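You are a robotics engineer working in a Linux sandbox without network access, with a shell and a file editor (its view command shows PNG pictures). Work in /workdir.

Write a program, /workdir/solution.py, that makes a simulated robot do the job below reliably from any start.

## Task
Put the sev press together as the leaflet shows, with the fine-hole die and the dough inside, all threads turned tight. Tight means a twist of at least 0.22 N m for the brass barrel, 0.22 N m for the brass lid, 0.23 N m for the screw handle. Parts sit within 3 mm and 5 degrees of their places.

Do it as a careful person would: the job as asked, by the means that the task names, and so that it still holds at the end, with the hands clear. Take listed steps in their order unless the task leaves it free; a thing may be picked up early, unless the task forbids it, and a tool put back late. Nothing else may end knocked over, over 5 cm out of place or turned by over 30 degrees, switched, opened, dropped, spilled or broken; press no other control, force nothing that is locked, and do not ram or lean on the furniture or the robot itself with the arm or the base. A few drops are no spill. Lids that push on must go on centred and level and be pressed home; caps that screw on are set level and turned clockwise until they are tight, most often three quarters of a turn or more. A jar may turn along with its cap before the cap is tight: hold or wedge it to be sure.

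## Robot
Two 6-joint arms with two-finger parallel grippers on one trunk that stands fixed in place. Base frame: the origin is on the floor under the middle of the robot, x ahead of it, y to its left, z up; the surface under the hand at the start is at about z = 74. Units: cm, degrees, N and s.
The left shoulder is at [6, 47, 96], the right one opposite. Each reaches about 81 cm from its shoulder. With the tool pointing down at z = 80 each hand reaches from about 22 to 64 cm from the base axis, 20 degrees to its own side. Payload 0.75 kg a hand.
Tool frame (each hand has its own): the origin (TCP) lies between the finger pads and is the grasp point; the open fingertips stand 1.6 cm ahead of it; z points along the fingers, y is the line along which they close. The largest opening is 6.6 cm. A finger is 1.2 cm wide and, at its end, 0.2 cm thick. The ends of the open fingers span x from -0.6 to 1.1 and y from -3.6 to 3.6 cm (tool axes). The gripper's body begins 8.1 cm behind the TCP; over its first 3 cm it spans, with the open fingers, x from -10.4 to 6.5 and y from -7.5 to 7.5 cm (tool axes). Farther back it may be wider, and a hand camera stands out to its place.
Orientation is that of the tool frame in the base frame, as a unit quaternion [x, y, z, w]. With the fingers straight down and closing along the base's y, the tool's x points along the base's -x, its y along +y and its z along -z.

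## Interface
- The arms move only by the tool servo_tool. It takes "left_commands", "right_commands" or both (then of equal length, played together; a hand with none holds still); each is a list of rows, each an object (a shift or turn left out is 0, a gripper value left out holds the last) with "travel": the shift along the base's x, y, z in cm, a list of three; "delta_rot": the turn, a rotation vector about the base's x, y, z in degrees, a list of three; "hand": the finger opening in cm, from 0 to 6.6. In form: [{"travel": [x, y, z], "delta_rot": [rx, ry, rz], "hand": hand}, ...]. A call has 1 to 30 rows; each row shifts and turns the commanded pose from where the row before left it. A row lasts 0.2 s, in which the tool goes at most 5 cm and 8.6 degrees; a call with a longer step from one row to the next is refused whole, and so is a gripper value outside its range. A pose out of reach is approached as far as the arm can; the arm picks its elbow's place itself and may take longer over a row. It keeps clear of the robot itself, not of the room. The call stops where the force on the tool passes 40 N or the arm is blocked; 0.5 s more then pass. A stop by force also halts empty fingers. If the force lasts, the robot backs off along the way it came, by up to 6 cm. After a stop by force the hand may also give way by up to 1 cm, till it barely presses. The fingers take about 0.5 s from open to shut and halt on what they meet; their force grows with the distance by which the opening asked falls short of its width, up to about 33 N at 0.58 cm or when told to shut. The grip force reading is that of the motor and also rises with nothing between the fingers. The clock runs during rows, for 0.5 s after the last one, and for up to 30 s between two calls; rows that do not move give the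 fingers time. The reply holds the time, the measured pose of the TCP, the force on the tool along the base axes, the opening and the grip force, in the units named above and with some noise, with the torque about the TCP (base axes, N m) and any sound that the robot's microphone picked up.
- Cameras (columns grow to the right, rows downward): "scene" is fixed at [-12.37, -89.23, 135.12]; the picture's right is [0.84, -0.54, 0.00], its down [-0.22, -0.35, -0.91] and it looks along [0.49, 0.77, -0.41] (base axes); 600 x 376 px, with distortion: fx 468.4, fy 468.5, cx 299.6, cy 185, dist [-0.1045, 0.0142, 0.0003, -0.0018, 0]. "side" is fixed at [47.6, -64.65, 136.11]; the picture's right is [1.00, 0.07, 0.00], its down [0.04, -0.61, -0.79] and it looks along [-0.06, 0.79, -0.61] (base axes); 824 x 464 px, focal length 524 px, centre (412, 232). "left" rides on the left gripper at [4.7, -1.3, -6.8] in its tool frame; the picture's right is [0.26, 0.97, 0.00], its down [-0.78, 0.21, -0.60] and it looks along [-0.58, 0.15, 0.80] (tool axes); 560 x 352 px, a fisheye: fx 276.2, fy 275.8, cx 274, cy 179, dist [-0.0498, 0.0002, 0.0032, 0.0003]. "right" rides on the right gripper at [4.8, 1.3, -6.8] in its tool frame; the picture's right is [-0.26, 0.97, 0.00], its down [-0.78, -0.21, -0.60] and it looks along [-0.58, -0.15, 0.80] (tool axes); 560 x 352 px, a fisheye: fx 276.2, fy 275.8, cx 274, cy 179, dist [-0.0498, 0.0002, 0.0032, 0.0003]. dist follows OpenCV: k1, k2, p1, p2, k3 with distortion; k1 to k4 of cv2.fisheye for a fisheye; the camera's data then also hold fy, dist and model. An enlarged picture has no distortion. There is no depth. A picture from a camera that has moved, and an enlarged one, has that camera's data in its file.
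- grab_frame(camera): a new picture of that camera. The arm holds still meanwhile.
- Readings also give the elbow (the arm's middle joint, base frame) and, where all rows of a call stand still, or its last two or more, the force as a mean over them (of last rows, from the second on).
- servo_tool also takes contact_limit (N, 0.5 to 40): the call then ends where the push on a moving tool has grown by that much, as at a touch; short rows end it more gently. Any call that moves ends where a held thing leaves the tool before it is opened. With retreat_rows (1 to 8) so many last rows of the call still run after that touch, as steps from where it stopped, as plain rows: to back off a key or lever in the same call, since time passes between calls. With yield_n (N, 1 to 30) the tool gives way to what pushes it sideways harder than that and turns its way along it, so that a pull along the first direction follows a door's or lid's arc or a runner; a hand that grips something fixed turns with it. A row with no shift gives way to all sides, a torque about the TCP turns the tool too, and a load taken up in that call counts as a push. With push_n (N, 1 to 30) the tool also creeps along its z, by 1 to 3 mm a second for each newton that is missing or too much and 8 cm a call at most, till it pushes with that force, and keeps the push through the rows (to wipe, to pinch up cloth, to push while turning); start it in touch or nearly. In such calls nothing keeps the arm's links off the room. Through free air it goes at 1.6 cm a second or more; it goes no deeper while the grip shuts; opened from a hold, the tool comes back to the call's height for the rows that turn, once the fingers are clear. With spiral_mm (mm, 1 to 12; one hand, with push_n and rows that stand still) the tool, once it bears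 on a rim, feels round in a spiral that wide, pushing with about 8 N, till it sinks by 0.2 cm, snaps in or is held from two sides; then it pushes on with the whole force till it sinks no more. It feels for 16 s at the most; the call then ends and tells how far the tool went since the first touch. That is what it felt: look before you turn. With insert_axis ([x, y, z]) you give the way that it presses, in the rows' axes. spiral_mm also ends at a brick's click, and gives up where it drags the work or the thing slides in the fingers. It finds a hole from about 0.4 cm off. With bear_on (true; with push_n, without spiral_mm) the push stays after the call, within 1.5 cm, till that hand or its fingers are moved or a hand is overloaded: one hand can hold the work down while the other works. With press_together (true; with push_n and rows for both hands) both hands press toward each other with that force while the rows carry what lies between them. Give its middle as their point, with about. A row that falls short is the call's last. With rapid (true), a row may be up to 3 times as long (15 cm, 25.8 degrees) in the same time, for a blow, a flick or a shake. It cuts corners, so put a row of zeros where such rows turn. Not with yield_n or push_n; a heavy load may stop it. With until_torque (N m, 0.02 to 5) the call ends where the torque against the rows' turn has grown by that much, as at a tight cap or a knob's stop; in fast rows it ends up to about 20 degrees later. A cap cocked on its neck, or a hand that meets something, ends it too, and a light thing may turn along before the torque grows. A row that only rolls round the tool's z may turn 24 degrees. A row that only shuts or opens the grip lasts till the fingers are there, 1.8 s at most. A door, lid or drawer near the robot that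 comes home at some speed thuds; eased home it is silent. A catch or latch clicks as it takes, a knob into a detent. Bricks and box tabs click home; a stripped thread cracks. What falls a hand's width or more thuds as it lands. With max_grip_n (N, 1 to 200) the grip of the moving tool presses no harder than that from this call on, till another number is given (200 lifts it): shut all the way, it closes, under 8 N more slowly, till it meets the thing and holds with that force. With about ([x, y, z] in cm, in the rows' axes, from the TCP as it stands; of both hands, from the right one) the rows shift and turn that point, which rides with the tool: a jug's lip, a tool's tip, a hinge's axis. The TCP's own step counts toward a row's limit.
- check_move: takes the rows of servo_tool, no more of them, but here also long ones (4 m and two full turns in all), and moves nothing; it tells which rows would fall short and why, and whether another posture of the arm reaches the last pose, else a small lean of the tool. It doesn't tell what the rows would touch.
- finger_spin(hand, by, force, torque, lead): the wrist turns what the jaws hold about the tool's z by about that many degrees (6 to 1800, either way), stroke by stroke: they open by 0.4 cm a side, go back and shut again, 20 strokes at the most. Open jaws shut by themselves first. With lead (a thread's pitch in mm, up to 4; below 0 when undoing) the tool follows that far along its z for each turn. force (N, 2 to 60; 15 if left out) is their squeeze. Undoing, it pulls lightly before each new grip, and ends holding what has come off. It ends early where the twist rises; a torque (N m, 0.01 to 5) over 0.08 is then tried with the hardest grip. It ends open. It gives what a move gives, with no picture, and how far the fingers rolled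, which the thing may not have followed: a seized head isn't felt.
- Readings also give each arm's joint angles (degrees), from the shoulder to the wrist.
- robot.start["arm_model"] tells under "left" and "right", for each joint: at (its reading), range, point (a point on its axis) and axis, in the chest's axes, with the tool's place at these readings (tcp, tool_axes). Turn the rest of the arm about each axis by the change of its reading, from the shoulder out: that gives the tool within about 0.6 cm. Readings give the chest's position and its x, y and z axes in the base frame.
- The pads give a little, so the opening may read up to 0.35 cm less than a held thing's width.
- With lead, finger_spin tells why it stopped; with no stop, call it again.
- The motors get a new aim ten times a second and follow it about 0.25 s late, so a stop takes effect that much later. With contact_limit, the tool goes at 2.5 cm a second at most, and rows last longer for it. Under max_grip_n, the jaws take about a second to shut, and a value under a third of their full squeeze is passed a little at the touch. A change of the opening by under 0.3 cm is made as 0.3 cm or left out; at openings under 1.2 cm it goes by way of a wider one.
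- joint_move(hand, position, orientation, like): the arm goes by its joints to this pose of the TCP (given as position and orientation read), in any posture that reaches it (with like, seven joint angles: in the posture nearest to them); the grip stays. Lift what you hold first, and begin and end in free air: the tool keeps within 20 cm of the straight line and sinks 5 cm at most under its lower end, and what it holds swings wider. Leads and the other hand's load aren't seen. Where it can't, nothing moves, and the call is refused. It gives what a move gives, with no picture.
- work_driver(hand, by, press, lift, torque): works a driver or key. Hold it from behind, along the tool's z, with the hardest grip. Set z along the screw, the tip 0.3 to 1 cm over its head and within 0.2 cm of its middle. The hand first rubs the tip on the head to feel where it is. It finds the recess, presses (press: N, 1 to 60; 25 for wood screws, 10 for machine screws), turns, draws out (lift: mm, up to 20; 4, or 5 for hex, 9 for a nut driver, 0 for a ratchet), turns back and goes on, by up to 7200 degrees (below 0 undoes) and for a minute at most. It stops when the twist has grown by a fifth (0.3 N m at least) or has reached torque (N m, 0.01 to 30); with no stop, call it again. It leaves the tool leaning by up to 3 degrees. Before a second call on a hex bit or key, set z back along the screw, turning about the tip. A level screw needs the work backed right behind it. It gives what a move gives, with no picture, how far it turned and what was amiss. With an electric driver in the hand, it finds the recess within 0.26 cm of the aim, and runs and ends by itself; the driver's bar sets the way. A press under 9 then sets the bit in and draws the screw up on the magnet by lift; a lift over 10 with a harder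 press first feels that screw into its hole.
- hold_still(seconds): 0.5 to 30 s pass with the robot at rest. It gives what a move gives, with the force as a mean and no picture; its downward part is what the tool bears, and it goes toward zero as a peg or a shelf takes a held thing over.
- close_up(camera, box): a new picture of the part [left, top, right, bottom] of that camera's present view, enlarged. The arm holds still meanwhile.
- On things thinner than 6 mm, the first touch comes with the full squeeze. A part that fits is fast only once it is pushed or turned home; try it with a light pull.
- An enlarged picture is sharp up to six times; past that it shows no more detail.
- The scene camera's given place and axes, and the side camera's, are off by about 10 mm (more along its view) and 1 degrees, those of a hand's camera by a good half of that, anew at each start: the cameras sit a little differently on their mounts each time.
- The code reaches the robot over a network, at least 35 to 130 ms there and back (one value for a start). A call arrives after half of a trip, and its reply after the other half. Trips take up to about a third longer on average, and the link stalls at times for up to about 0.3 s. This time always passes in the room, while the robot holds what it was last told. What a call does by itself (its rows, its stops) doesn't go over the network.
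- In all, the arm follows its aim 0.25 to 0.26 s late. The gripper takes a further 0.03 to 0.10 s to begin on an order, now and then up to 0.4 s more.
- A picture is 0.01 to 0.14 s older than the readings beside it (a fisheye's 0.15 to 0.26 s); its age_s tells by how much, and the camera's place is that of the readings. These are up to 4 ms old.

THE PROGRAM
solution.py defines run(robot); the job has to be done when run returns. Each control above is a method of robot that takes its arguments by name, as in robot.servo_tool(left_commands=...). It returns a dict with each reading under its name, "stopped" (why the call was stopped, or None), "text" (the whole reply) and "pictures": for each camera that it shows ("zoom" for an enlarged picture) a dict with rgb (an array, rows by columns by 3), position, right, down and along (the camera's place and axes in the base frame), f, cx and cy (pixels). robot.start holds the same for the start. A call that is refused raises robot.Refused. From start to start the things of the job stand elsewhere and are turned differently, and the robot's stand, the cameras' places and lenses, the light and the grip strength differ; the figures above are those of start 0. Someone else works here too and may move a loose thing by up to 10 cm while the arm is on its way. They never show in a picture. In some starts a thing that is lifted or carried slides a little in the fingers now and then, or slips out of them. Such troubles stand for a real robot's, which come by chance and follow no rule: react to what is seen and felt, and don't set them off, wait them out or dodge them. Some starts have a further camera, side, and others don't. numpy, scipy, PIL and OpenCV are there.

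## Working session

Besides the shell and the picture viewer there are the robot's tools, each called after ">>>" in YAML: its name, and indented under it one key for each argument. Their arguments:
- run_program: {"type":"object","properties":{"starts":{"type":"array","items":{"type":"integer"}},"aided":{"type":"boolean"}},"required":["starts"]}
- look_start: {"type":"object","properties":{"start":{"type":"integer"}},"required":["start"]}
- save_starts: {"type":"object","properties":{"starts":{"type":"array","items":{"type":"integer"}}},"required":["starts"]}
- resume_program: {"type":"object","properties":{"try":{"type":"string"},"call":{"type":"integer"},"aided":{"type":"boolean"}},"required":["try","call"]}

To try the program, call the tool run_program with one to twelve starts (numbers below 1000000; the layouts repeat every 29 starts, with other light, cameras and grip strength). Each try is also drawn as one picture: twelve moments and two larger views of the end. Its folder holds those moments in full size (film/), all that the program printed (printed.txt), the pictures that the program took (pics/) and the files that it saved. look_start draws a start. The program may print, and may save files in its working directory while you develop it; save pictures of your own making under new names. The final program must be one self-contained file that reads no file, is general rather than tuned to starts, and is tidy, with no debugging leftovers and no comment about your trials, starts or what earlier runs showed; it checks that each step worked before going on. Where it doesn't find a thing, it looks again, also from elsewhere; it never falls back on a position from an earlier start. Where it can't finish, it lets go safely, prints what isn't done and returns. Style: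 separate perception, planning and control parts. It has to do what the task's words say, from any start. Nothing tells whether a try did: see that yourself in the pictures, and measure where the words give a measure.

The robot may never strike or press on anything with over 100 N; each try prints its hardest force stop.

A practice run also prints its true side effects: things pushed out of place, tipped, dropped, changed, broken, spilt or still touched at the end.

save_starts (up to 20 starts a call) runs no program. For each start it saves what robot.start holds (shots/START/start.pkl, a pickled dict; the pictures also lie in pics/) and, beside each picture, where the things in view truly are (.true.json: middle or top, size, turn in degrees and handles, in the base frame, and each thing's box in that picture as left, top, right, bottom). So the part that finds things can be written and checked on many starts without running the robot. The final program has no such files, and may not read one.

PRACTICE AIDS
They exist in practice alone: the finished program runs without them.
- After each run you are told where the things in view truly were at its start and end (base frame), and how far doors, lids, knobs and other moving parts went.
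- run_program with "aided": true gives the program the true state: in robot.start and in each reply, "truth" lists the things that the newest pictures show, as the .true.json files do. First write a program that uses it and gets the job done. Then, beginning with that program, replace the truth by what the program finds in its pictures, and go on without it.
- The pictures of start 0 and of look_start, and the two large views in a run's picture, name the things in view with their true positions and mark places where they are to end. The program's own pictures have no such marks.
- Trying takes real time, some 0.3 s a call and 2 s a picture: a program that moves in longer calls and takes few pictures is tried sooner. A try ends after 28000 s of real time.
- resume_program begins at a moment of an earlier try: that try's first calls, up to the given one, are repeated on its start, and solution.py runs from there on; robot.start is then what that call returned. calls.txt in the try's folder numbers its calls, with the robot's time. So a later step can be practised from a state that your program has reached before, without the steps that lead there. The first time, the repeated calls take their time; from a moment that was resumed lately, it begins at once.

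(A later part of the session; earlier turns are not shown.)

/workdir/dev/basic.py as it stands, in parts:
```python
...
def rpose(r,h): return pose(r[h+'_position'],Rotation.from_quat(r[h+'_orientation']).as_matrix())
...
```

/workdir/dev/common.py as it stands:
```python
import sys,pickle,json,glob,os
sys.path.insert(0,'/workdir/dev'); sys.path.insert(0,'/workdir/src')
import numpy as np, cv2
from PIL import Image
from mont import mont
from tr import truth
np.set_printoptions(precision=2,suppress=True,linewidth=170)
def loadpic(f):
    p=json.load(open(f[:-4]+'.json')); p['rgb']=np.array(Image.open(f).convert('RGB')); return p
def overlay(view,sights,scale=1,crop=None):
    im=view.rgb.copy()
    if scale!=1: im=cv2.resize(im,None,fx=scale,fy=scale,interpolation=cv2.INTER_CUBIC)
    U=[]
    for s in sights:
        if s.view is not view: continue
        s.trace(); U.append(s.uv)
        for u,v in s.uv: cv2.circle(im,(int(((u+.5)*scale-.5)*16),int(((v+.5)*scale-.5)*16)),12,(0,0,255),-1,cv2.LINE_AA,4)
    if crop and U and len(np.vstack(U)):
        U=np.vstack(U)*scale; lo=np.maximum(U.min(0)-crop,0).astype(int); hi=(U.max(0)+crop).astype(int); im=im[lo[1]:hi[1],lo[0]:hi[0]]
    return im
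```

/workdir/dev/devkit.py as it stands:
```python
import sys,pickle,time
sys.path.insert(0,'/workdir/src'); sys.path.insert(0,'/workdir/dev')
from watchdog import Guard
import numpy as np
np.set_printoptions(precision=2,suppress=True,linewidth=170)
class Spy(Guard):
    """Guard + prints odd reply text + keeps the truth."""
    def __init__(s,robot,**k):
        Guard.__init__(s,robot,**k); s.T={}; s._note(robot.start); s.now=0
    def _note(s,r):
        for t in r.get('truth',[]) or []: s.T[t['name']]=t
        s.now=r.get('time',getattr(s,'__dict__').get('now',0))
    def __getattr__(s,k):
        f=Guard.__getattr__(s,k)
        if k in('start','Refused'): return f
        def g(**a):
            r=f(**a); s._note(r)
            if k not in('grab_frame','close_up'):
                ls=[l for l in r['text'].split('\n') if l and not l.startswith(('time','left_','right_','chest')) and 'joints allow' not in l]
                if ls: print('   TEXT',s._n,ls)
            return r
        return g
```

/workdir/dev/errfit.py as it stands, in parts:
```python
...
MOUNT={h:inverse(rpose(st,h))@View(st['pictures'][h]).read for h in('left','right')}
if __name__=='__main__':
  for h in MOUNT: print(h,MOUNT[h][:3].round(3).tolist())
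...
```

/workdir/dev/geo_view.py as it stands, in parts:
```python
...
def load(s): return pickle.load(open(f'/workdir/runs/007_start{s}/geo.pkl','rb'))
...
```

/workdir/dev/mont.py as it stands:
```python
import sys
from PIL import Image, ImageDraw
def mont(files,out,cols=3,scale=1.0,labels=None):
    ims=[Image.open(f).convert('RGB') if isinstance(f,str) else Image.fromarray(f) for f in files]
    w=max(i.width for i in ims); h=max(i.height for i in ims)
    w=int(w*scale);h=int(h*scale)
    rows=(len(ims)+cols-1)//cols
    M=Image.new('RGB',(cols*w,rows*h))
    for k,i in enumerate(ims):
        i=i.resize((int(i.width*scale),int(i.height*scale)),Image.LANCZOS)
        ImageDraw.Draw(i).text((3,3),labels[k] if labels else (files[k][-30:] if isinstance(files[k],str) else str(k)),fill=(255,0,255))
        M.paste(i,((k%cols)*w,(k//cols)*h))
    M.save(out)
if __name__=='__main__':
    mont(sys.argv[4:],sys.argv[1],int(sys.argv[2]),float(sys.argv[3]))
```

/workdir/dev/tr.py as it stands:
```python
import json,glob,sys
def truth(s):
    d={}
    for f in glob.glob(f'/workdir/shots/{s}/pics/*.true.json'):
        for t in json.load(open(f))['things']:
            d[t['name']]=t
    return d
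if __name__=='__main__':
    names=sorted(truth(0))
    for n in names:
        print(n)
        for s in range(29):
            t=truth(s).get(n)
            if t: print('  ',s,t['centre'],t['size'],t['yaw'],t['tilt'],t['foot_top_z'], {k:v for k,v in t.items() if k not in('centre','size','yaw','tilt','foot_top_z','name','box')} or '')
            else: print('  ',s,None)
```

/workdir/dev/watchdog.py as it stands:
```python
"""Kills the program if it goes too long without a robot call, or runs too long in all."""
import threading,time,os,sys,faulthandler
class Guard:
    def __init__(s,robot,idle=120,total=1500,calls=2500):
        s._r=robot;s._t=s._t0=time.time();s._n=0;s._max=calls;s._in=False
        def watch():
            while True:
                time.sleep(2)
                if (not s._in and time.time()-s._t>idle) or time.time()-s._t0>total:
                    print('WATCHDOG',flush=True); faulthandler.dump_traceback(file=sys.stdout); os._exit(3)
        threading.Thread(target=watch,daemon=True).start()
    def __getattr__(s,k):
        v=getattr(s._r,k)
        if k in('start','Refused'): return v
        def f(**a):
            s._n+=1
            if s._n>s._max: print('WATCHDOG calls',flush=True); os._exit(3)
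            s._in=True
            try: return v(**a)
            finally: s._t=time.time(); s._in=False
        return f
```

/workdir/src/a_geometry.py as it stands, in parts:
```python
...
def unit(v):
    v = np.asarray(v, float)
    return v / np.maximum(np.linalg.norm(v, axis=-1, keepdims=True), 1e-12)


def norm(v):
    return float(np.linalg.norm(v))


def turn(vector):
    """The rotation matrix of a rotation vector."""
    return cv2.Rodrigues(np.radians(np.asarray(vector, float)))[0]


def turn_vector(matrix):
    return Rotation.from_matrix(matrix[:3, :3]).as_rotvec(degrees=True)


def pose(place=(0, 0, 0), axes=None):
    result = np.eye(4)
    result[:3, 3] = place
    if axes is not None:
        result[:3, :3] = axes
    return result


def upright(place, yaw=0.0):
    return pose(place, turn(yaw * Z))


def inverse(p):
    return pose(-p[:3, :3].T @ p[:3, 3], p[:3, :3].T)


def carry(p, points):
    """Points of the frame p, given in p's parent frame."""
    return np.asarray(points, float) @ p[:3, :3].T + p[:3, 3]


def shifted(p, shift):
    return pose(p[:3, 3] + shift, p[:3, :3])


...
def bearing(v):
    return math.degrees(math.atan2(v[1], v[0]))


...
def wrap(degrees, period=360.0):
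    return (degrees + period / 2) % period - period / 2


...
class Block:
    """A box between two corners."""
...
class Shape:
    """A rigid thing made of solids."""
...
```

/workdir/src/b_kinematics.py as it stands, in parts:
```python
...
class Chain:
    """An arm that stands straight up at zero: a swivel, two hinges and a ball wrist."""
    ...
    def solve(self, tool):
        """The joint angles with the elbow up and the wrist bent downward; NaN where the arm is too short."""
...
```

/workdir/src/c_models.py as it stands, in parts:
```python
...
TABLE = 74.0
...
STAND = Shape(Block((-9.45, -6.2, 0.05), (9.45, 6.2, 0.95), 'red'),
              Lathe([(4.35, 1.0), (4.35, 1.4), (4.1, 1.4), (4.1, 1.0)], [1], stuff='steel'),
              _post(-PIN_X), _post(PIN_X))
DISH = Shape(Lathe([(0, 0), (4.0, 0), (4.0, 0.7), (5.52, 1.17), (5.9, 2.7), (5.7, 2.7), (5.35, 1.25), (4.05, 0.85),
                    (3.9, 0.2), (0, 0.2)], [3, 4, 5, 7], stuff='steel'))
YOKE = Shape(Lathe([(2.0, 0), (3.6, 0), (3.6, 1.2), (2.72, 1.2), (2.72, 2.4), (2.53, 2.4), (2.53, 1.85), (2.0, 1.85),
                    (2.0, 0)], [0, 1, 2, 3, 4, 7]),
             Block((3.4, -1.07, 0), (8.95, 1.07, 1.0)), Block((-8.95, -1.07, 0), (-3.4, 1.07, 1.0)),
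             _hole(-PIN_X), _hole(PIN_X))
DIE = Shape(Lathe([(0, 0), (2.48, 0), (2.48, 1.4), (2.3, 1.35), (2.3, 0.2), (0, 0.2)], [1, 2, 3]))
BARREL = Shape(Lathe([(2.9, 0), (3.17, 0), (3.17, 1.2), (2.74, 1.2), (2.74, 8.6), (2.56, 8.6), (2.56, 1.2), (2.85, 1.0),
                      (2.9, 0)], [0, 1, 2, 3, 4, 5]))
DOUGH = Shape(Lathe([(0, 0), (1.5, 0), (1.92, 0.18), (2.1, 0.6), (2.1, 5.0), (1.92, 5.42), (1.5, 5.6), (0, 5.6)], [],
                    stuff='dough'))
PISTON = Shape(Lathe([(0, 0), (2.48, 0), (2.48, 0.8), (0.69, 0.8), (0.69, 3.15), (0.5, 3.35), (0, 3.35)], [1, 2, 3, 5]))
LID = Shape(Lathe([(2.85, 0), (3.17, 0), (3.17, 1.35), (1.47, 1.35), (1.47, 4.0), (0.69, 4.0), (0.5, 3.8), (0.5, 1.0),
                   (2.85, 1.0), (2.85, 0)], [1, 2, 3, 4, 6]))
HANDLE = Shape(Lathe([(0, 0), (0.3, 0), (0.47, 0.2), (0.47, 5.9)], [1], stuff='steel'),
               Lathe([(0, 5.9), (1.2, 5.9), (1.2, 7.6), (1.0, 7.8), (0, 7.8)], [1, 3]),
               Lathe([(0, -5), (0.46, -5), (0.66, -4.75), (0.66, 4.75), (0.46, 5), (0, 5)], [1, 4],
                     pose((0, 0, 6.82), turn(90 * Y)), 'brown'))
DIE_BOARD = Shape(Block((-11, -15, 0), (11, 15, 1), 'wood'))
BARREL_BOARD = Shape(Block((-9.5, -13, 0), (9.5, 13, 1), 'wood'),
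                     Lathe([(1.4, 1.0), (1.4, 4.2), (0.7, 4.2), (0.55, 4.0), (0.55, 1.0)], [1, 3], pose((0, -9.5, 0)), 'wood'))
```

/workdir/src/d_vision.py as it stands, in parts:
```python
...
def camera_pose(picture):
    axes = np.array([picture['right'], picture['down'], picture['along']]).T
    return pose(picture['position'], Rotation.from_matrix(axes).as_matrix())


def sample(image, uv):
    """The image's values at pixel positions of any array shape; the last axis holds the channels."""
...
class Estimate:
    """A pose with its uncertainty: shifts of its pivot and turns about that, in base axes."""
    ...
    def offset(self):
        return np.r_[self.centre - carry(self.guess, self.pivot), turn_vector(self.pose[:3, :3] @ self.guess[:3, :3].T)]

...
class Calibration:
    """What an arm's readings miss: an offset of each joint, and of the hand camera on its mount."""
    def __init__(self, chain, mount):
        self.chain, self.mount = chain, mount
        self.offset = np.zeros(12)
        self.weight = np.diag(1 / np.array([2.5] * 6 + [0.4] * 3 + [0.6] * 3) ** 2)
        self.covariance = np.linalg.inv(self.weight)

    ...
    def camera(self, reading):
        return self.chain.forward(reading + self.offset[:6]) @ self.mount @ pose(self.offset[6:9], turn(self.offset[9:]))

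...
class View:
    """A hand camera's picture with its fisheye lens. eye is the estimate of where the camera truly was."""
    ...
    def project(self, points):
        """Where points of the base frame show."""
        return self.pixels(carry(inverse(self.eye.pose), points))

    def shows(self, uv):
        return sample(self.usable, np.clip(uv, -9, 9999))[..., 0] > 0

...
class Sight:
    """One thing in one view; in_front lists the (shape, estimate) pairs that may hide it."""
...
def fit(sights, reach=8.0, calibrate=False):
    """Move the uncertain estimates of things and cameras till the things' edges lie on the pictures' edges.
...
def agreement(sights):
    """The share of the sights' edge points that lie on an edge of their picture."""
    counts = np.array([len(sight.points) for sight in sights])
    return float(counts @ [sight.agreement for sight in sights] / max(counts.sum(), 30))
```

>>> run_program:
  starts: [29,32,43,44,48,55]
  aided: true

```text
start 29: the program ran to its end; ended at 81 s after 45 calls; force stops 0; side effects: none; picture: runs/015_start29/film.png
truly, at the start (base frame, cm): press stand middle [46.2, 11.8, 77.2], turned -67.0 degrees; catch dish middle [40.6, 40.1, 76.3], turned -89.0 degrees; brass yoke middle [52.2, 36.7, 76.2], turned -89.0 degrees; fine-hole die middle [25.7, 24.5, 75.4], turned 64.0 degrees; dough roll middle [54.5, -6.0, 77.8], turned -77.0 degrees; brass piston middle [42.0, -7.0, 76.7], turned -90.0 degrees; brass barrel middle [53.1, -23.4, 77.5], turned 10.0 degrees; brass lid middle [41.3, -16.5, 77.0], turned -90.0 degrees; screw handle middle [58.7, -13.9, 74.9], turned -16.0 degrees; barrel board middle [42.5, -12.0, 76.1], turned -90.0 degrees; star die middle [29.5, 32.4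, 75.7], turned -89.0 degrees; die board middle [41.2, 36.6, 74.5], turned -89.0 degrees; napkin middle [40.6, -47.9, 75.5], its own corners [[43.2, -45.4, 74.0], [47.6, -51.4, 75.9], [42.0, -61.0, 74.1], [29.5, -38.9, 74.1]], 38% lying open; leaflet middle [75.2, 14.8, 87.3], turned -91.0 degrees
truly, at the end (base frame, cm): press stand middle [46.2, 11.8, 77.2], turned -67.0 degrees; catch dish middle [40.6, 40.1, 76.3], turned -89.0 degrees; brass yoke middle [52.2, 36.7, 76.2], turned -89.0 degrees; fine-hole die middle [25.7, 24.5, 75.4], turned 64.0 degrees; dough roll middle [54.5, -6.0, 77.8], turned -77.0 degrees; brass piston middle [42.0, -7.0, 76.7], turned -90.0 degrees; brass barrel middle [53.1, -23.4, 77.5], turned 10.0 degrees; brass lid middle [41.3, -16.5, 77.0], turned -90.0 degrees; screw handle middle [58.7, -13.9, 74.9], turned -16.0 degrees; napkin middle [40.6, -47.9, 75.5], its own corners [[43.2, -45.4, 74.0], [47.6, -51.4, 75.9], [42.0, -61.0, 74.1], [29.5, -38.9, 74.1]], 38% lying open; star die middle [29.5, 32.4, 75.7], turned -89.0 degrees; die board middle [41.2, 36.6, 74.5], turned -89.0 degrees
21

start 32: the program ran to its end; ended at 80 s after 45 calls; force stops 0; side effects: none; picture: runs/015_start32/film.png
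truly, at the start (base frame, cm): press stand middle [48.5, 8.0, 77.2], turned -90.0 degrees; catch dish middle [47.2, 36.9, 76.3], turned -93.0 degrees; brass yoke middle [65.0, 40.1, 76.0], turned -154.0 degrees; fine-hole die middle [42.3, 23.1, 75.7], turned 66.0 degrees; dough roll middle [34.6, -23.6, 77.8], turned -24.0 degrees; brass piston middle [47.0, -12.0, 76.7], turned -90.0 degrees; brass barrel middle [31.7, -2.4, 77.0], turned 172.0 degrees; brass lid middle [46.3, -21.5, 77.0], turned -90.0 degrees; screw handle middle [36.2, 7.7, 75.2], turned -18.0 degrees; barrel board middle [47.5, -17.0, 76.1], turned -90.0 degrees; star die middle [35.5, 30.0, 75.7], turned -93.0 degrees; die board middle [47.5, 33.4, 74.5], turned -93.0 degrees
truly, at the end (base frame, cm): press stand middle [48.5, 8.0, 77.2], turned -90.0 degrees; catch dish middle [47.2, 36.9, 76.3], turned -93.0 degrees; brass yoke middle [65.0, 40.1, 76.0], turned -154.0 degrees; fine-hole die middle [42.3, 23.1, 75.7], turned 66.0 degrees; dough roll middle [34.6, -23.6, 77.8], turned -24.0 degrees; brass piston middle [47.0, -12.0, 76.7], turned -90.0 degrees; brass barrel middle [31.7, -2.4, 77.0], turned 172.0 degrees; brass lid middle [46.3, -21.5, 77.0], turned -90.0 degrees; screw handle middle [36.2, 7.7, 75.2], turned -18.0 degrees; napkin middle [45.7, -52.9, 75.5], its own corners [[48.2, -50.4, 74.0], [52.6, -56.4, 75.9], [47.0, -66.0, 74.1], [34.5, -43.9, 74.1]], 38% lying open; star die middle [35.5, 30.0, 75.7], turned -93.0 degrees; die board middle [47.5, 33.4, 74.5], turned -93.0 degrees
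21

start 43: the program ran to its end; ended at 83 s after 46 calls; force stops 0; side effects: none; picture: runs/015_start43/film.png
truly, at the start (base frame, cm): press stand middle [44.9, -8.2, 77.2], turned -86.0 degrees; catch dish middle [41.1, 22.3, 76.3], turned -93.0 degrees; brass yoke middle [52.4, 18.2, 76.2], turned -93.0 degrees; fine-hole die middle [40.6, 8.2, 75.7], turned 179.0 degrees; dough roll middle [58.3, -18.7, 76.1], turned 178.0 degrees; brass piston middle [42.0, -27.0, 76.7], turned -90.0 degrees; brass barrel middle [52.4, -41.3, 77.8], turned -147.0 degrees; brass lid middle [41.3, -36.5, 77.0], turned -90.0 degrees; screw handle middle [31.2, -12.8, 75.2], turned 64.0 degrees; star die middle [29.4, 15.5, 75.7], turned -93.0 degrees; barrel board middle [42.5, -32.0, 76.1], turned -90.0 degrees; die board middle [41.4, 18.8, 74.5], turned -93.0 degrees
truly, at the end (base frame, cm): press stand middle [44.9, -8.2, 77.2], turned -86.0 degrees; catch dish middle [41.1, 22.3, 76.3], turned -93.0 degrees; brass yoke middle [52.4, 18.2, 76.2], turned -93.0 degrees; fine-hole die middle [40.6, 8.2, 75.7], turned 179.0 degrees; dough roll middle [58.3, -18.7, 76.1], turned 178.0 degrees; brass piston middle [42.0, -27.0, 76.7], turned -90.0 degrees; brass barrel middle [52.4, -41.3, 77.8], turned -147.0 degrees; brass lid middle [41.3, -36.5, 77.0], turned -90.0 degrees; screw handle middle [31.2, -12.8, 75.2], turned 64.0 degrees; barrel board middle [42.5, -32.0, 76.1], turned -90.0 degrees; napkin middle [40.6, -67.9, 75.5], its own corners [[43.2, -65.4, 74.0], [47.6, -71.4, 75.9], [42.0, -81.0, 74.1], [29.5, -58.9, 74.1]], 38% lying open; star die middle [29.4, 15.5, 75.7], turned -93.0 degrees; die board middle [41.4, 18.8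, 74.5], turned -93.0 degrees
21

start 44: the program ran to its end; ended at 81 s after 45 calls; force stops 0; side effects: none; picture: runs/015_start44/film.png
truly, at the start (base frame, cm): press stand middle [50.2, 14.3, 77.2], turned -89.0 degrees; catch dish middle [47.2, 41.9, 76.3], turned -83.0 degrees; brass yoke middle [64.1, 47.9, 75.9], turned -48.0 degrees; fine-hole die middle [60.8, 31.5, 75.7], turned -33.0 degrees; dough roll middle [55.2, 3.0, 76.7], turned 154.0 degrees; brass piston middle [46.5, -7.3, 76.7], turned -87.0 degrees; brass barrel middle [34.8, 9.1, 77.0], turned -179.0 degrees; brass lid middle [46.2, -16.8, 77.0], turned -87.0 degrees; screw handle middle [33.9, -19.5, 75.5], turned -162.0 degrees; star die middle [36.9, 33.1, 75.7], turned -83.0 degrees; die board middle [48.1, 38.5, 74.5], turned -83.0 degrees; barrel board middle [47.2, -12.3, 76.1], turned -87.0 degrees; leaflet middle [76.1, 10.3, 87.3], turned -89.0 degrees
truly, at the end (base frame, cm): press stand middle [50.2, 14.3, 77.2], turned -89.0 degrees; catch dish middle [47.2, 41.9, 76.3], turned -83.0 degrees; brass yoke middle [64.1, 47.9, 75.9], turned -48.0 degrees; fine-hole die middle [60.8, 31.5, 75.7], turned -33.0 degrees; dough roll middle [55.2, 3.0, 76.7], turned 154.0 degrees; brass piston middle [46.5, -7.3, 76.7], turned -87.0 degrees; brass barrel middle [34.8, 9.1, 77.0], turned -179.0 degrees; brass lid middle [46.2, -16.8, 77.0], turned -87.0 degrees; screw handle middle [33.9, -19.5, 75.5], turned -162.0 degrees; star die middle [36.9, 33.1, 75.7], turned -83.0 degrees; napkin middle [45.6, -47.9, 75.5], its own corners [[48.2, -45.4, 74.0], [52.6, -51.4, 75.9], [47.0, -61.0, 74.1], [34.5, -38.9, 74.1]], 38% lying open; die board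 middle [48.1, 38.5, 74.5], turned -83.0 degrees
21

start 48: the program ran to its end; ended at 79 s after 45 calls; force stops 0; side effects: none; picture: runs/015_start48/film.png
truly, at the start (base frame, cm): press stand middle [56.0, -0.4, 77.2], turned -87.0 degrees; catch dish middle [53.3, 32.0, 76.3], turned -90.0 degrees; brass yoke middle [65.3, 38.8, 76.2], turned 94.0 degrees; fine-hole die middle [53.5, 16.8, 75.5], turned 55.0 degrees; dough roll middle [39.8, -13.6, 77.8], turned -66.0 degrees; brass piston middle [51.2, -17.9, 76.7], turned -89.0 degrees; brass barrel middle [50.4, -35.4, 77.6], turned -87.0 degrees; brass lid middle [50.6, -27.3, 77.0], turned -89.0 degrees; screw handle middle [40.2, 2.9, 75.2], turned -24.0 degrees; star die middle [42.0, 24.5, 75.7], turned -90.0 degrees; die board middle [53.8, 28.5, 74.5], turned -90.0 degrees; barrel board middle [51.8, -22.9, 76.1], turned -89.0 degrees
truly, at the end (base frame, cm): press stand middle [56.0, -0.4, 77.2], turned -87.0 degrees; catch dish middle [53.3, 32.0, 76.3], turned -90.0 degrees; brass yoke middle [65.3, 38.8, 76.2], turned 94.0 degrees; fine-hole die middle [53.5, 16.8, 75.5], turned 55.0 degrees; dough roll middle [39.8, -13.6, 77.8], turned -66.0 degrees; brass piston middle [51.2, -17.9, 76.7], turned -89.0 degrees; brass barrel middle [50.4, -35.4, 77.6], turned -87.0 degrees; brass lid middle [50.6, -27.3, 77.0], turned -89.0 degrees; screw handle middle [40.2, 2.9, 75.2], turned -24.0 degrees; napkin middle [50.6, -57.9, 75.5], its own corners [[53.2, -55.4, 74.0], [57.6, -61.4, 75.9], [52.0, -71.0, 74.1], [39.5, -48.9, 74.1]], 38% lying open; star die middle [42.0, 24.5, 75.7], turned -90.0 degrees; die board middle [53.8, 28.5, 74.5], turned -90.0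 degrees
truly, parts that move: brown carton front bottom flap turns from 90 (shut) to 0 (open) degrees: 0 at the start, 0 to 0 on the way, 0 at the end
21

start 55: the program ran to its end; ended at 80 s after 45 calls; force stops 0; side effects: none; picture: runs/015_start55/film.png
truly, at the start (base frame, cm): press stand middle [56.8, 0.6, 77.2], turned -96.0 degrees; catch dish middle [51.3, 32.2, 76.3], turned -92.0 degrees; brass yoke middle [68.6, 32.6, 76.0], turned 172.0 degrees; fine-hole die middle [36.9, 43.5, 74.7], turned -120.0 degrees; dough roll middle [60.9, -34.5, 76.8], turned 176.0 degrees; brass piston middle [52.0, -17.0, 76.7], turned -90.0 degrees; brass barrel middle [37.0, -28.4, 77.0], turned -160.0 degrees; brass lid middle [51.3, -26.5, 77.0], turned -90.0 degrees; screw handle middle [42.4, -15.8, 76.2], turned -81.0 degrees; star die middle [39.7, 25.1, 75.7], turned -92.0 degrees; barrel board middle [52.5, -22.0, 76.1], turned -90.0 degrees; die board middle [51.7, 28.7, 74.5], turned -92.0 degrees
truly, at the end (base frame, cm): press stand middle [56.8, 0.6, 77.2], turned -96.0 degrees; catch dish middle [51.3, 32.2, 76.3], turned -92.0 degrees; brass yoke middle [68.6, 32.6, 76.0], turned 172.0 degrees; fine-hole die middle [36.9, 43.5, 74.7], turned -120.0 degrees; dough roll middle [60.9, -34.5, 76.8], turned 176.0 degrees; brass piston middle [52.0, -17.0, 76.7], turned -90.0 degrees; brass barrel middle [37.0, -28.4, 77.0], turned -160.0 degrees; brass lid middle [51.3, -26.5, 77.0], turned -90.0 degrees; screw handle middle [42.4, -15.8, 76.2], turned -81.0 degrees; napkin middle [50.7, -57.9, 75.5], its own corners [[53.2, -55.4, 74.0], [57.6, -61.4, 75.9], [52.0, -71.0, 74.1], [39.5, -48.9, 74.1]], 38% lying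 open; star die middle [39.7, 25.1, 75.7], turned -92.0 degrees; die board middle [51.7, 28.7, 74.5], turned -92.0 degrees
truly, parts that move: brown carton left bottom flap turns from 90 (shut) to 0 (open) degrees: 0 at the start, 0 to 0 on the way, 0 at the end; brown carton front bottom flap turns from 90 (shut) to 0 (open) degrees: 0 at the start, 0 to 0 on the way, 0 at the end; brown carton back bottom flap turns from 90 (shut) to 0 (open) degrees: 0 at the start, 0 to 0 on the way, 0 at the end; brown carton right bottom flap turns from 90 (shut) to 0 (open) degrees: -0 at the start, -0 to -0 on the way, -0 at the end
21
```

```bash
cd /workdir
timeout 60 python - <<'EOF'
import sys; sys.path.insert(0,'/workdir/dev')
from common import *
d,T,st=pickle.load(open('runs/015_start48/survey.pkl','rb'))
ims=[cv2.resize(p['rgb'],None,fx=.62,fy=.62,interpolation=cv2.INTER_AREA) for _,_,p in d[1:]]
Image.fromarray(np.vstack([np.hstack(ims[i:i+4]) for i in range(0,20,4)])).save('/tmp/m.png')
EOF
```

```text
(no output)
```

View /tmp/m.png

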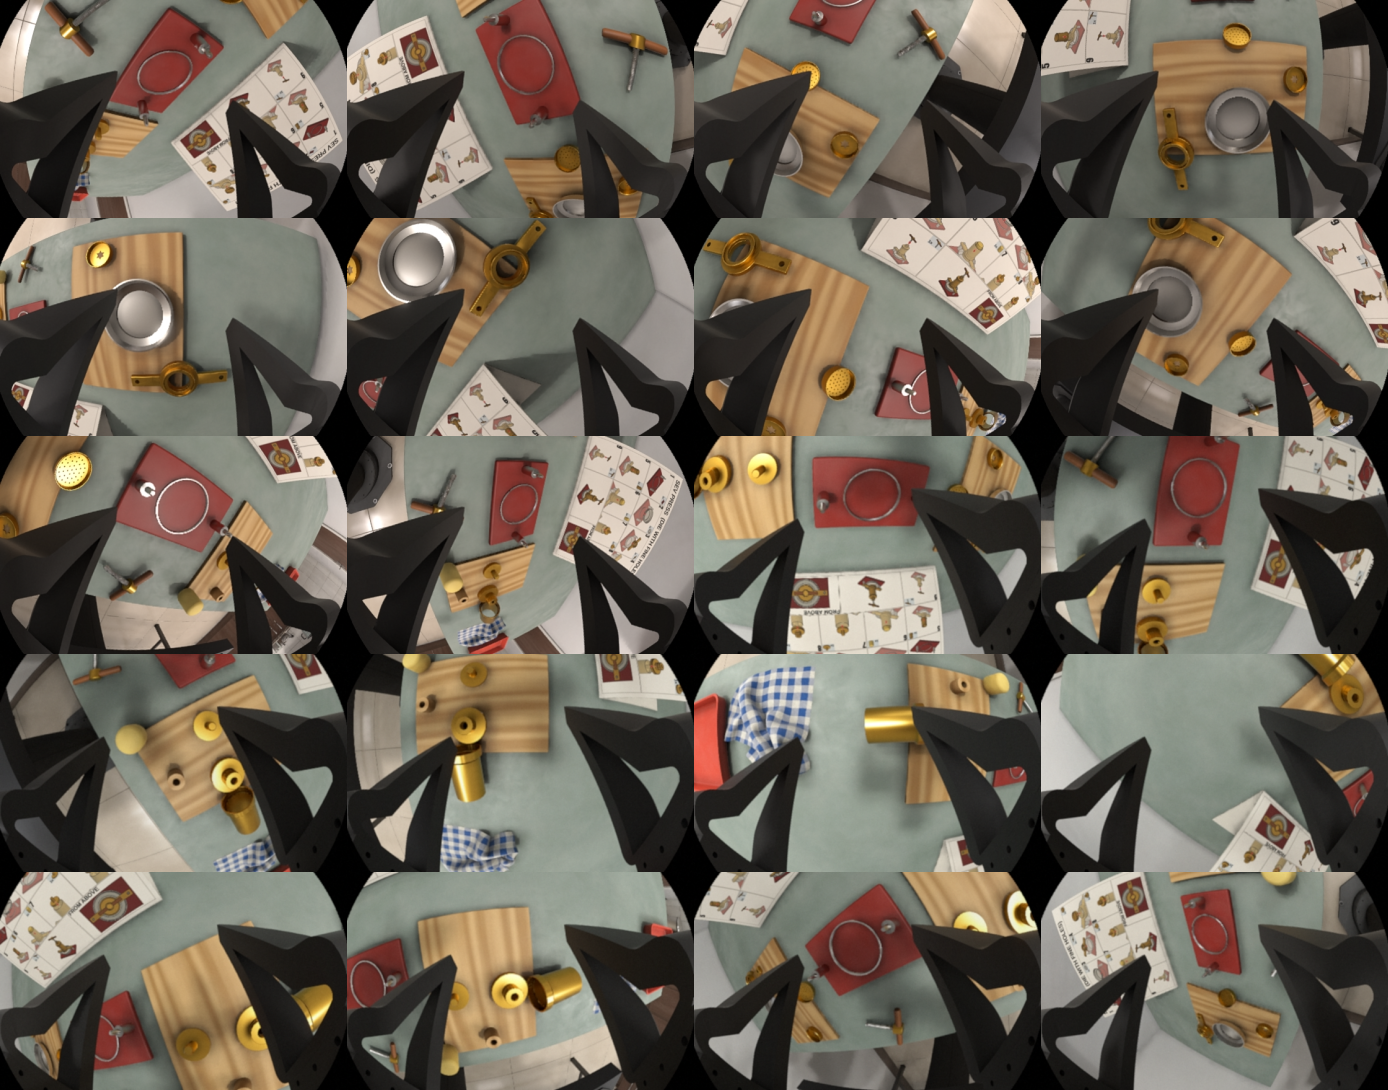

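```bash
cd /workdir; cat > dev/sv.py <<'EOF'
"""load survey data"""
from common import *
from d_vision import *
from basic import rpose
import glob
def load(s):
    f=sorted(glob.glob(f'/workdir/runs/*_start{s}/survey.pkl'))[-1]
    d,T,st=pickle.load(open(f,'rb')); cal={}
    for h in('left','right'):
        ch=Chain(st,h); cal[h]=Calibration(ch,inverse(rpose(st,h))@camera_pose(st['pictures'][h]))
    V=[]
    for h,q,p in d:
        c=cal[h]; q=c.chain.solve(camera_pose(p)@inverse(c.mount)); v=View(p,c,q); v.side=h; V.append(v)
    return V,cal,T
SH={'press stand':STAND,'catch dish':DISH,'brass yoke':YOKE,'fine-hole die':DIE,'star die':DIE,'brass piston':PISTON,'brass lid':LID,'die board':DIE_BOARD,'barrel board':BARREL_BOARD,'dough roll':DOUGH,'brass barrel':BARREL,'screw handle':HANDLE}
def tpose(t): return upright(np.array(t['centre'][:2]+[t['foot_top_z'][0]]),t['yaw'])
EOF
cat > dev/cal1.py <<'EOF'
from sv import *
import time
def red(v):
    c=cv2.GaussianBlur(v.rgb,(0,0),1).astype(np.float32)+4; return ((c[...,0]>1.55*c[...,1])&(c[...,2]>0.7*c[...,1])).astype(np.float32)
def rect(v,S,half,z,cls):
    g=np.mgrid[-24:24.1:.5,-24:24.1:.5].transpose(1,2,0); P=np.dstack([g+S[:2],np.full(g.shape[:2],z)]); uv=v.project(P)
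    m=((sample(cls,uv)[...,0]*2-1)*v.shows(uv)).astype(np.float32); best=(-1e9,)
    k=np.mgrid[-22:22.1:.5,-22:22.1:.5].transpose(1,2,0)
    for yaw in range(-180,0,5):
        l=np.abs(k@turn(yaw*Z)[:2,:2]); ker=(l<half).all(-1).astype(np.float32); r=cv2.filter2D(m,-1,ker/ker.sum(),borderType=cv2.BORDER_CONSTANT)
        i=np.unravel_index(r.argmax(),r.shape)
        if r[i]>best[0]: best=(r[i],upright((*P[i][:2],TABLE),yaw))
    return best
LAND=[2,2,.02,.02,.02,5]
def calibrate(s,verbose=False):
    V,cal,T=load(s); S=np.array(T['press stand']['centre']); t0=time.time(); seen=[]
    for v in V:
        sc,p=rect(v,S,(9.45,6.2),75,red(v))
        if sc<.55: continue
        v.eye=Estimate(v.eye.pose,[1.5]*3+[3.5]*3,pivot=carry(inverse(v.eye.pose),p[:3,3])); ss=[Sight(v,STAND,Estimate(p))]; fit(ss,16); a=agreement(ss)
        if verbose: print(v.side,round(sc,2),round(a,2),v.eye.offset)
        if a>.4: seen.append((v,inverse(p)@v.eye.pose,p))
    p=seen[0][2]; st=Estimate(p,[5,5,.02,.02,.02,10])
    for v,rel,q in seen:
        if q[0,0]*p[0,0]+q[1,0]*p[1,0]<0: rel=upright((0,0,0),180)@rel
        v.eye=Estimate(p@rel,[.1]*3+[.2]*3)
    fit([Sight(v,STAND,st) for v,_,_ in seen],3,calibrate=True)
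    def rep(tag):
        print(s,tag,len(seen),'stand err',st.pose[:2,3]-S[:2],round(wrap(bearing(st.pose[:,0])-T['press stand']['yaw'],180),1),'res',np.sqrt(np.mean([v.eye.offset**2 for v,_,_ in seen],0)),round(time.time()-t0,1))
        if verbose or tag=='all':
          for h in cal: print('    ',h,cal[h].offset,np.sqrt(np.diag(cal[h].covariance))[:9])
    rep('stand')
    for v in V: v.eye=Estimate(v.calibration.camera(v.reading),[.1]*3+[.2]*3)
    W=[(STAND,st)]+[(SH[n],Estimate(tpose(T[n]),LAND)) for n in('die board','barrel board')]
    ss=[Sight(v,sh,e,W) for v in V for sh,e in W]; fit(ss,12,calibrate=True); seen=[(v,0,0) for v in V]; rep('all')
    print('    boards',[e.offset[[0,1,5]] for _,e in W[1:]],[round(agreement([x for x in ss if x.estimate is e]),2) for _,e in W])
    return V,cal,T,W
if __name__=='__main__':
    for s in sys.argv[1:]:
        r=calibrate(int(s),len(sys.argv)==2)
        for v in r[0]: v._slopes={}
        pickle.dump(r,open(f'/tmp/cal{s}.pkl','wb'))
EOF
cd dev; timeout 100 python cal1.py 48; timeout 400 python cal1.py 29 32 43 44 55
```

```text
left 0.78 0.77 [ 0.88 -0.45 -1.02  1.31  1.08  2.6 ]
left 0.84 0.71 [ 0.26 -0.35 -0.74  1.28  1.1  -3.04]
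left 0.61 0.74 [ 0.18 -0.73 -0.96  0.61  1.83  1.54]
left 0.8 0.75 [ 0.6  -0.83 -1.16  1.6   0.83  2.87]
right 0.74 0.73 [-0.34 -0.23  0.26 -1.25  0.01 -2.5 ]
right 0.75 0.72 [-0.09  0.02  0.16 -1.53 -0.79 -2.55]
right 0.76 0.74 [ 0.04  0.47 -0.47 -1.86 -0.27 -2.26]
right 0.82 0.76 [-0.26 -0.1   0.06 -1.49 -0.93 -2.14]
48 stand 8 stand err [-0.54 -0.06] 0.4 res [0.05 0.04 0.02 0.06 0.07 0.06] 1.2
     left [-0.21  0.38 -0.31  0.48  1.76 -0.1  -0.32 -0.2   0.08 -0.07 -0.04  0.06] [0.26 0.66 1.1  0.31 0.51 0.89 0.12 0.17 0.22]
     right [ 0.53 -0.03  0.63 -1.3  -0.1  -0.3   0.5   0.92  0.08 -0.11  0.23  0.03] [0.33 0.59 0.83 0.29 0.38 0.83 0.12 0.17 0.22]
48 all 21 stand err [-0.28 -0.13] -0.1 res [0.06 0.07 0.04 0.07 0.09 0.14] 2.0
     left [-0.54  0.69 -0.99  1.01  2.06 -1.18 -0.15 -0.19  0.04 -0.27 -0.07  0.07] [0.11 0.26 0.32 0.1  0.16 0.6  0.07 0.08 0.11]
     right [ 0.34  0.25  0.01 -1.3   0.26 -0.05  0.5   1.02  0.05  0.07  0.28  0.08] [0.11 0.27 0.34 0.11 0.16 0.6  0.07 0.08 0.11]
    boards [array([-0.25,  0.03, -0.07]), array([-0.28, -0.16, -0.34])] [0.72, 0.65, 0.66]
29 stand 11 stand err [-0.26  0.01] -0.4 res [0.03 0.05 0.03 0.07 0.06 0.05] 1.2
29 all 21 stand err [-0.36 -0.02] -0.4 res [0.02 0.05 0.04 0.07 0.06 0.06] 2.1
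     left [ 0.86  0.57 -0.37 -2.45  1.13  3.24 -0.51  0.29 -1.02  0.58  0.3   0.12] [0.13 0.19 0.22 0.1  0.14 0.6  0.07 0.06 0.08]
     right [-0.17 -0.05  0.17  0.24  1.09  2.17 -0.33  0.04  0.51 -0.62 -0.17  0.11] [0.09 0.29 0.33 0.11 0.12 0.6  0.06 0.06 0.11]
    boards [array([-0.38,  0.03, -0.18]), array([-0.44, -0.11, -0.02])] [0.72, 0.7, 0.7]
32 stand 8 stand err [0.1 0.1] -1.0 res [0.03 0.07 0.04 0.04 0.11 0.07] 1.1
32 all 21 stand err [-0.03  0.15] -0.0 res [0.04 0.04 0.05 0.07 0.08 0.06] 2.0
     left [-0.29  0.18 -0.25  0.07  0.65  2.53  0.12 -1.07 -1.75 -0.36  0.25 -0.02] [0.12 0.21 0.25 0.09 0.16 0.59 0.08 0.06 0.09]
     right [-0.91 -0.19 -0.05  2.28  0.49 -3.24 -0.51  0.44 -0.22 -0.12  0.08 -0.05] [0.1  0.27 0.31 0.1  0.13 0.6  0.07 0.07 0.1 ]
    boards [array([-0.03,  0.18, -0.08]), array([-0.09,  0.04,  0.01])] [0.73, 0.7, 0.77]
43 stand 9 stand err [ 1.59 -0.14] 0.4 res [0.04 0.04 0.03 0.06 0.04 0.07] 1.2
43 all 21 stand err [ 1.45 -0.02] 0.5 res [0.04 0.05 0.06 0.08 0.08 0.07] 2.0
     left [-1.8  -0.16 -0.42  4.02 -1.62  4.06 -0.21 -0.05 -0.63 -0.45  0.45  0.09] [0.11 0.25 0.27 0.1  0.11 0.6  0.07 0.07 0.1 ]
     right [-0.37  0.41 -0.36  0.83 -3.65  0.65  0.08  0.01  1.5  -0.37  0.07  0.08] [0.12 0.23 0.25 0.1  0.15 0.6  0.06 0.06 0.09]
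    boards [array([0.56, 0.09, 0.07]), array([ 1.48, -0.12,  0.2 ])] [0.72, 0.46, 0.75]
44 stand 10 stand err [ 0.18 -0.74] -1.4 res [0.03 0.04 0.03 0.05 0.05 0.04] 1.2
44 all 21 stand err [ 0.17 -0.42] -1.2 res [0.03 0.05 0.04 0.11 0.09 0.07] 2.0
     left [ 1.17  0.14 -0.26 -1.68 -1.17 -1.2   0.11  0.05 -0.28  0.02  0.03  0.08] [0.12 0.21 0.23 0.1  0.15 0.6  0.07 0.07 0.09]
     right [-1.91 -0.11 -0.29  3.29  2.85  0.61 -0.7  -0.15 -0.02 -0.5   0.02  0.23] [0.09 0.28 0.36 0.1  0.15 0.59 0.07 0.06 0.11]
    boards [array([ 0.5 , -0.3 , -0.97]), array([-0.3 , -0.44, -0.95])] [0.69, 0.68, 0.76]
55 stand 9 stand err [0.17 0.54] 0.8 res [0.04 0.07 0.03 0.07 0.09 0.06] 1.1
55 all 21 stand err [0.22 0.47] 0.7 res [0.03 0.05 0.04 0.08 0.08 0.05] 2.0
     left [-1.11  0.49 -0.55  1.12  1.54  0.41  0.01 -0.15  0.95 -0.2   0.02 -0.02] [0.1  0.23 0.29 0.1  0.15 0.6  0.06 0.07 0.1 ]
     right [ 0.29  0.35 -0.53  0.42 -0.9   0.53  0.88 -0.23 -0.09 -0.69 -0.02 -0.18] [0.1  0.27 0.33 0.1  0.15 0.6  0.07 0.08 0.11]
    boards [array([-0.12,  0.53,  0.88]), array([0.39, 0.35, 0.49])] [0.72, 0.69, 0.7]
```

```bash
cd /workdir; sed -i 's/\[2.5\] \* 6 + \[0.4\] \* 3 + \[0.6\] \* 3/[1.2, 0.6, 0.7, 2.5, 2.5, 2.5, 0.5, 0.5, 0.9, 0.4, 0.4, 0.3]/' src/d_vision.py; cat > dev/col.py <<'EOF'
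from sv import *
def rays(v,step=3):
    uv=np.mgrid[0:v.width:step,0:v.height:step].reshape(2,-1).T.astype(float); uv=uv[v.shows(uv)]
    K=np.array([[v.focal[0],0,v.middle[0]],[0,v.focal[1],v.middle[1]],[0,0,1]])
    xy=cv2.fisheye.undistortPoints(uv.reshape(-1,1,2),K,v.dist).reshape(-1,2); return uv,unit(np.c_[xy,np.ones(len(xy))])@v.eye.pose[:3,:3].T
D={}
for s in(29,32,43,44,48,55):
    V,cal,T,W=pickle.load(open(f'/tmp/cal{s}.pkl','rb')); sh=W[0][1].pose[:3,3]-tpose(T['press stand'])[:3,3]
    for v in V: v.eye=Estimate(v.eye.pose)
    for n in('catch dish','brass yoke','fine-hole die','star die','brass piston','brass lid','dough roll'):
        if T[n]['tilt']==0:
            e=Estimate(shifted(tpose(T[n]),sh),[.5,.5,.05,.1,.1,2]); ss=[Sight(v,SH[n],e,W) for v in V]; fit(ss,8); W.append((SH[n],e))
            if s in(29,48): print(s,n,e.offset,round(agreement(ss),2))
    for v in V:
        uv,r=rays(v); eye=v.eye.pose[:3,3]; t=np.where(r[:,2]<-.3,(TABLE-eye[2])/np.minimum(r[:,2],-.01),np.inf); P=eye+np.minimum(t,999)[:,None]*r
        S=W[0][1].pose[:3,3]; lab=np.where((np.abs(P[:,0]-S[0]+1)<11)&(np.abs(P[:,1]-S[1])<42)&(t<50),'table','-').astype('U8')
        for shp,e in W:
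            for so in shp.solids:
                h=so.hit(carry(inverse(e.pose),eye),r@e.pose[:3,:3]); m=h<t; lab[m]=so.stuff; t=np.minimum(t,h)
        for n in('brass barrel','screw handle','dough roll','brass yoke','fine-hole die'):
            if T[n]['tilt']:
                c=np.array(T[n]['centre'])+sh-eye; lab[np.linalg.norm(np.cross(r,c),axis=1)<max(T[n]['size'])*.65]='-'
        col=sample(cv2.GaussianBlur(v.rgb,(0,0),.8),uv)
        for l in set(lab)-{'-'}: D.setdefault((s,v.side,l),[]).append(col[(lab==l)&(t<45)])
D={k:np.vstack(x).astype(float) for k,x in D.items()}; pickle.dump(D,open('/tmp/col.pkl','wb'))
C={'table':(0,150,0),'wood':(200,120,60),'brass':(0,0,255),'red':(255,0,0),'steel':(0,0,0),'dough':(255,0,255)}
ims=[]
for mode in(0,1,2):
    im=np.full((450,450,3),255,np.uint8)
    for (s,h,l),x in D.items():
        if not len(x): continue
        x=x[np.random.randint(len(x),size=500)]+6
        if mode: x=x/(np.median(D[s,h,'table'],0)+6)
        f=np.log(x); a=f[:,0]-f[:,1]; b=f[:,1]-f[:,2]
        p=np.c_[(a+.4)*250,(b+.4)*180] if mode<2 else np.c_[(f[:,1]+1.5)*180,(b+.4)*180]
        p=np.clip(p,0,449).astype(int); im[449-p[:,1],p[:,0]]=C[l]
    ims.append(im)
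Image.fromarray(np.hstack(ims)).save('/tmp/m.png')
for s,h,l in D:
    if l=='table': print(s,h,*[f"{k}{np.median(D[s,h,k],0).astype(int)}" for k in C if len(D.get((s,h,k),[]))])
EOF
cd dev; timeout 300 python col.py
```

```text
29 catch dish [ 0.12  0.12 -0.16  0.03  0.01  0.14] 0.54
29 brass yoke [ 0.07  0.17  0.01 -0.02  0.01 -0.13] 0.6
29 star die [-0.04  0.12 -0.06 -0.01 -0.    0.  ] 0.59
29 brass piston [-0.05 -0.05  0.08  0.    0.   -0.  ] 0.67
29 brass lid [-0.05 -0.11 -0.01  0.    0.02 -0.  ] 0.67
29 dough roll [-0.01 -0.07 -0.01  0.   -0.   -0.  ] 0.77
48 catch dish [ 0.06  0.22 -0.09  0.05  0.01  0.01] 0.54
48 brass yoke [0.01 0.21 0.03 0.01 0.   0.31] 0.62
48 star die [ 0.03  0.17 -0.09 -0.01  0.01 -0.  ] 0.59
48 brass piston [ 0.08 -0.01  0.07  0.    0.    0.  ] 0.63
48 brass lid [ 0.07 -0.12 -0.01 -0.02 -0.01  0.  ] 0.59
48 dough roll [-0.07  0.   -0.    0.   -0.    0.  ] 0.75
29 left table[113 118 108] wood[147 113  75] brass[110  77  26] red[131  57  50] steel[117 107  99] dough[101  83  44]
29 right table[107 113 103] wood[157 124  81] brass[135  99  36] red[109  45  39] steel[92 56 50] dough[194 165  90]
32 left table[129 143 138] wood[171 143 101] brass[127  96  36] red[148  73  70] steel[129 127 124] dough[195 177  99]
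32 right table[144 157 149] wood[200 165 115] brass[167 129  53] red[134  58  53] steel[112  67  63] dough[201 181 107]
43 left table[117 123 107] wood[144 112  71] brass[110  78  24] red[135  68  59] steel[115 107  96]
43 right table[ 98 108  98] wood[143 115  76] brass[114  85  30] red[97 41 35] steel[80 48 43]
44 left table[126 128 120] wood[174 133  92] brass[122  81  27] red[147  61  56] steel[125 111 105]
44 right table[113 115 106] wood[179 138  93] brass[141 100  36] red[120  48  43] steel[104  64  57]
48 left table[128 132 121] wood[161 122  81] brass[111  76  26] red[134  60  54] steel[121 110 103] dough[140 117  66]
48 right table[122 130 119] wood[178 143  97] brass[169 129  50] red[118  50  44] steel[99 60 54] dough[184 159  90]
55 left table[116 126 122] wood[153 122  87] brass[111  81  29] red[119  56  54] steel[123 120 120]
55 right table[129 134 124] wood[183 144  98] brass[154 111  41] red[130  53  47] steel[108  66  60] dough[223 192 113]
```

View /tmp/m.png

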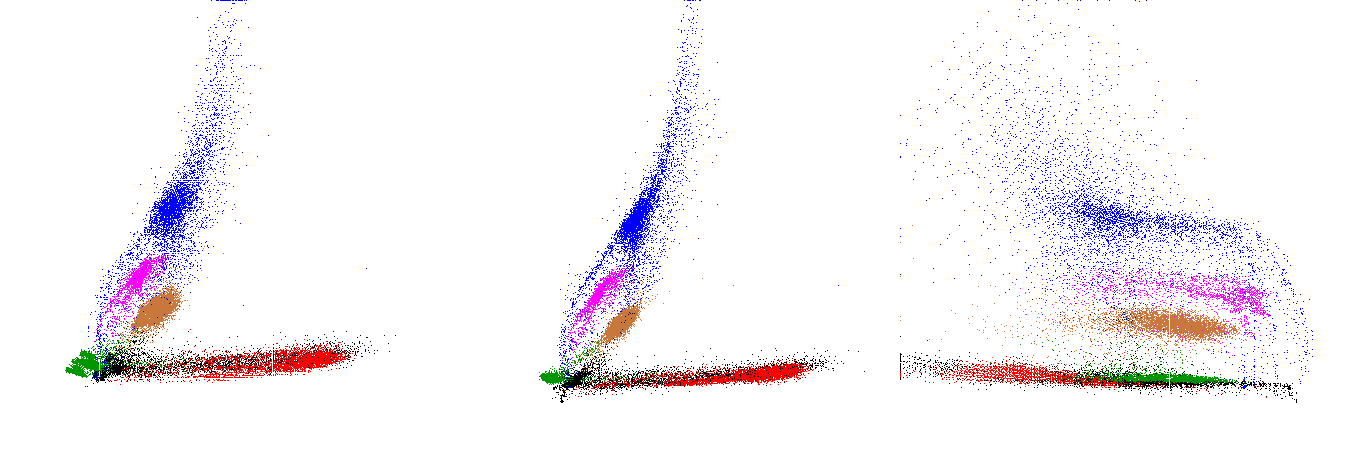

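```bash
cd /workdir; cat > dev/leaf.py <<'EOF'
from sv import *
def plate(lean,L,x0=-9.65):
    return Shape(Block((-21,0,0),(21,.3,L),'grey')),pose((0,x0,0),turn(-lean*X))
for s in(29,44):
    V,cal,T,W=pickle.load(open(f'/tmp/cal{s}.pkl','rb')); sh=W[0][1].pose[:3,3]-tpose(T['press stand'])[:3,3]
    for v in V: v.eye=Estimate(v.eye.pose)
    P=shifted(tpose(T['leaflet']),sh)
    for lean,L in((27,29.7),(31,31),(35,32.3),(35,31)):
        shp,loc=plate(lean,L); e=Estimate(P@loc,[.7,.7,.3,2,2,1]); ss=[Sight(v,shp,e) for v in V]; fit(ss,12)
        r=inverse(P)@e.pose; print(s,lean,L,r[:3,3],turn_vector(r),round(agreement(ss),2))
mont([overlay(v,ss) for v in V if v.side=='left'][:3:2]+[overlay(v,ss) for v in V if v.side=='right'][-1:],'/tmp/m.png',3,.8)
EOF
cd dev; timeout 300 python leaf.py
```

```text
29 27 29.7 [ 0.04 -9.6   0.36] [-29.7   -0.04   0.21] 0.78
29 31 31 [ 0.04 -9.61  0.37] [-29.76  -0.04   0.21] 0.77
29 35 32.3 [ 0.04 -9.61  0.37] [-29.77  -0.03   0.22] 0.77
29 35 31 [ 0.04 -9.61  0.37] [-29.8   -0.04   0.21] 0.77
44 27 29.7 [ 0.21 -9.74  0.42] [-29.68   0.32  -1.24] 0.78
44 31 31 [ 0.2  -9.74  0.43] [-29.59   0.33  -1.24] 0.76
44 35 32.3 [ 0.23 -9.62  0.27] [-33.81   1.27  -0.  ] 0.57
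44 35 31 [ 0.23 -9.81  0.51] [-32.02   0.51  -1.06] 0.63
```

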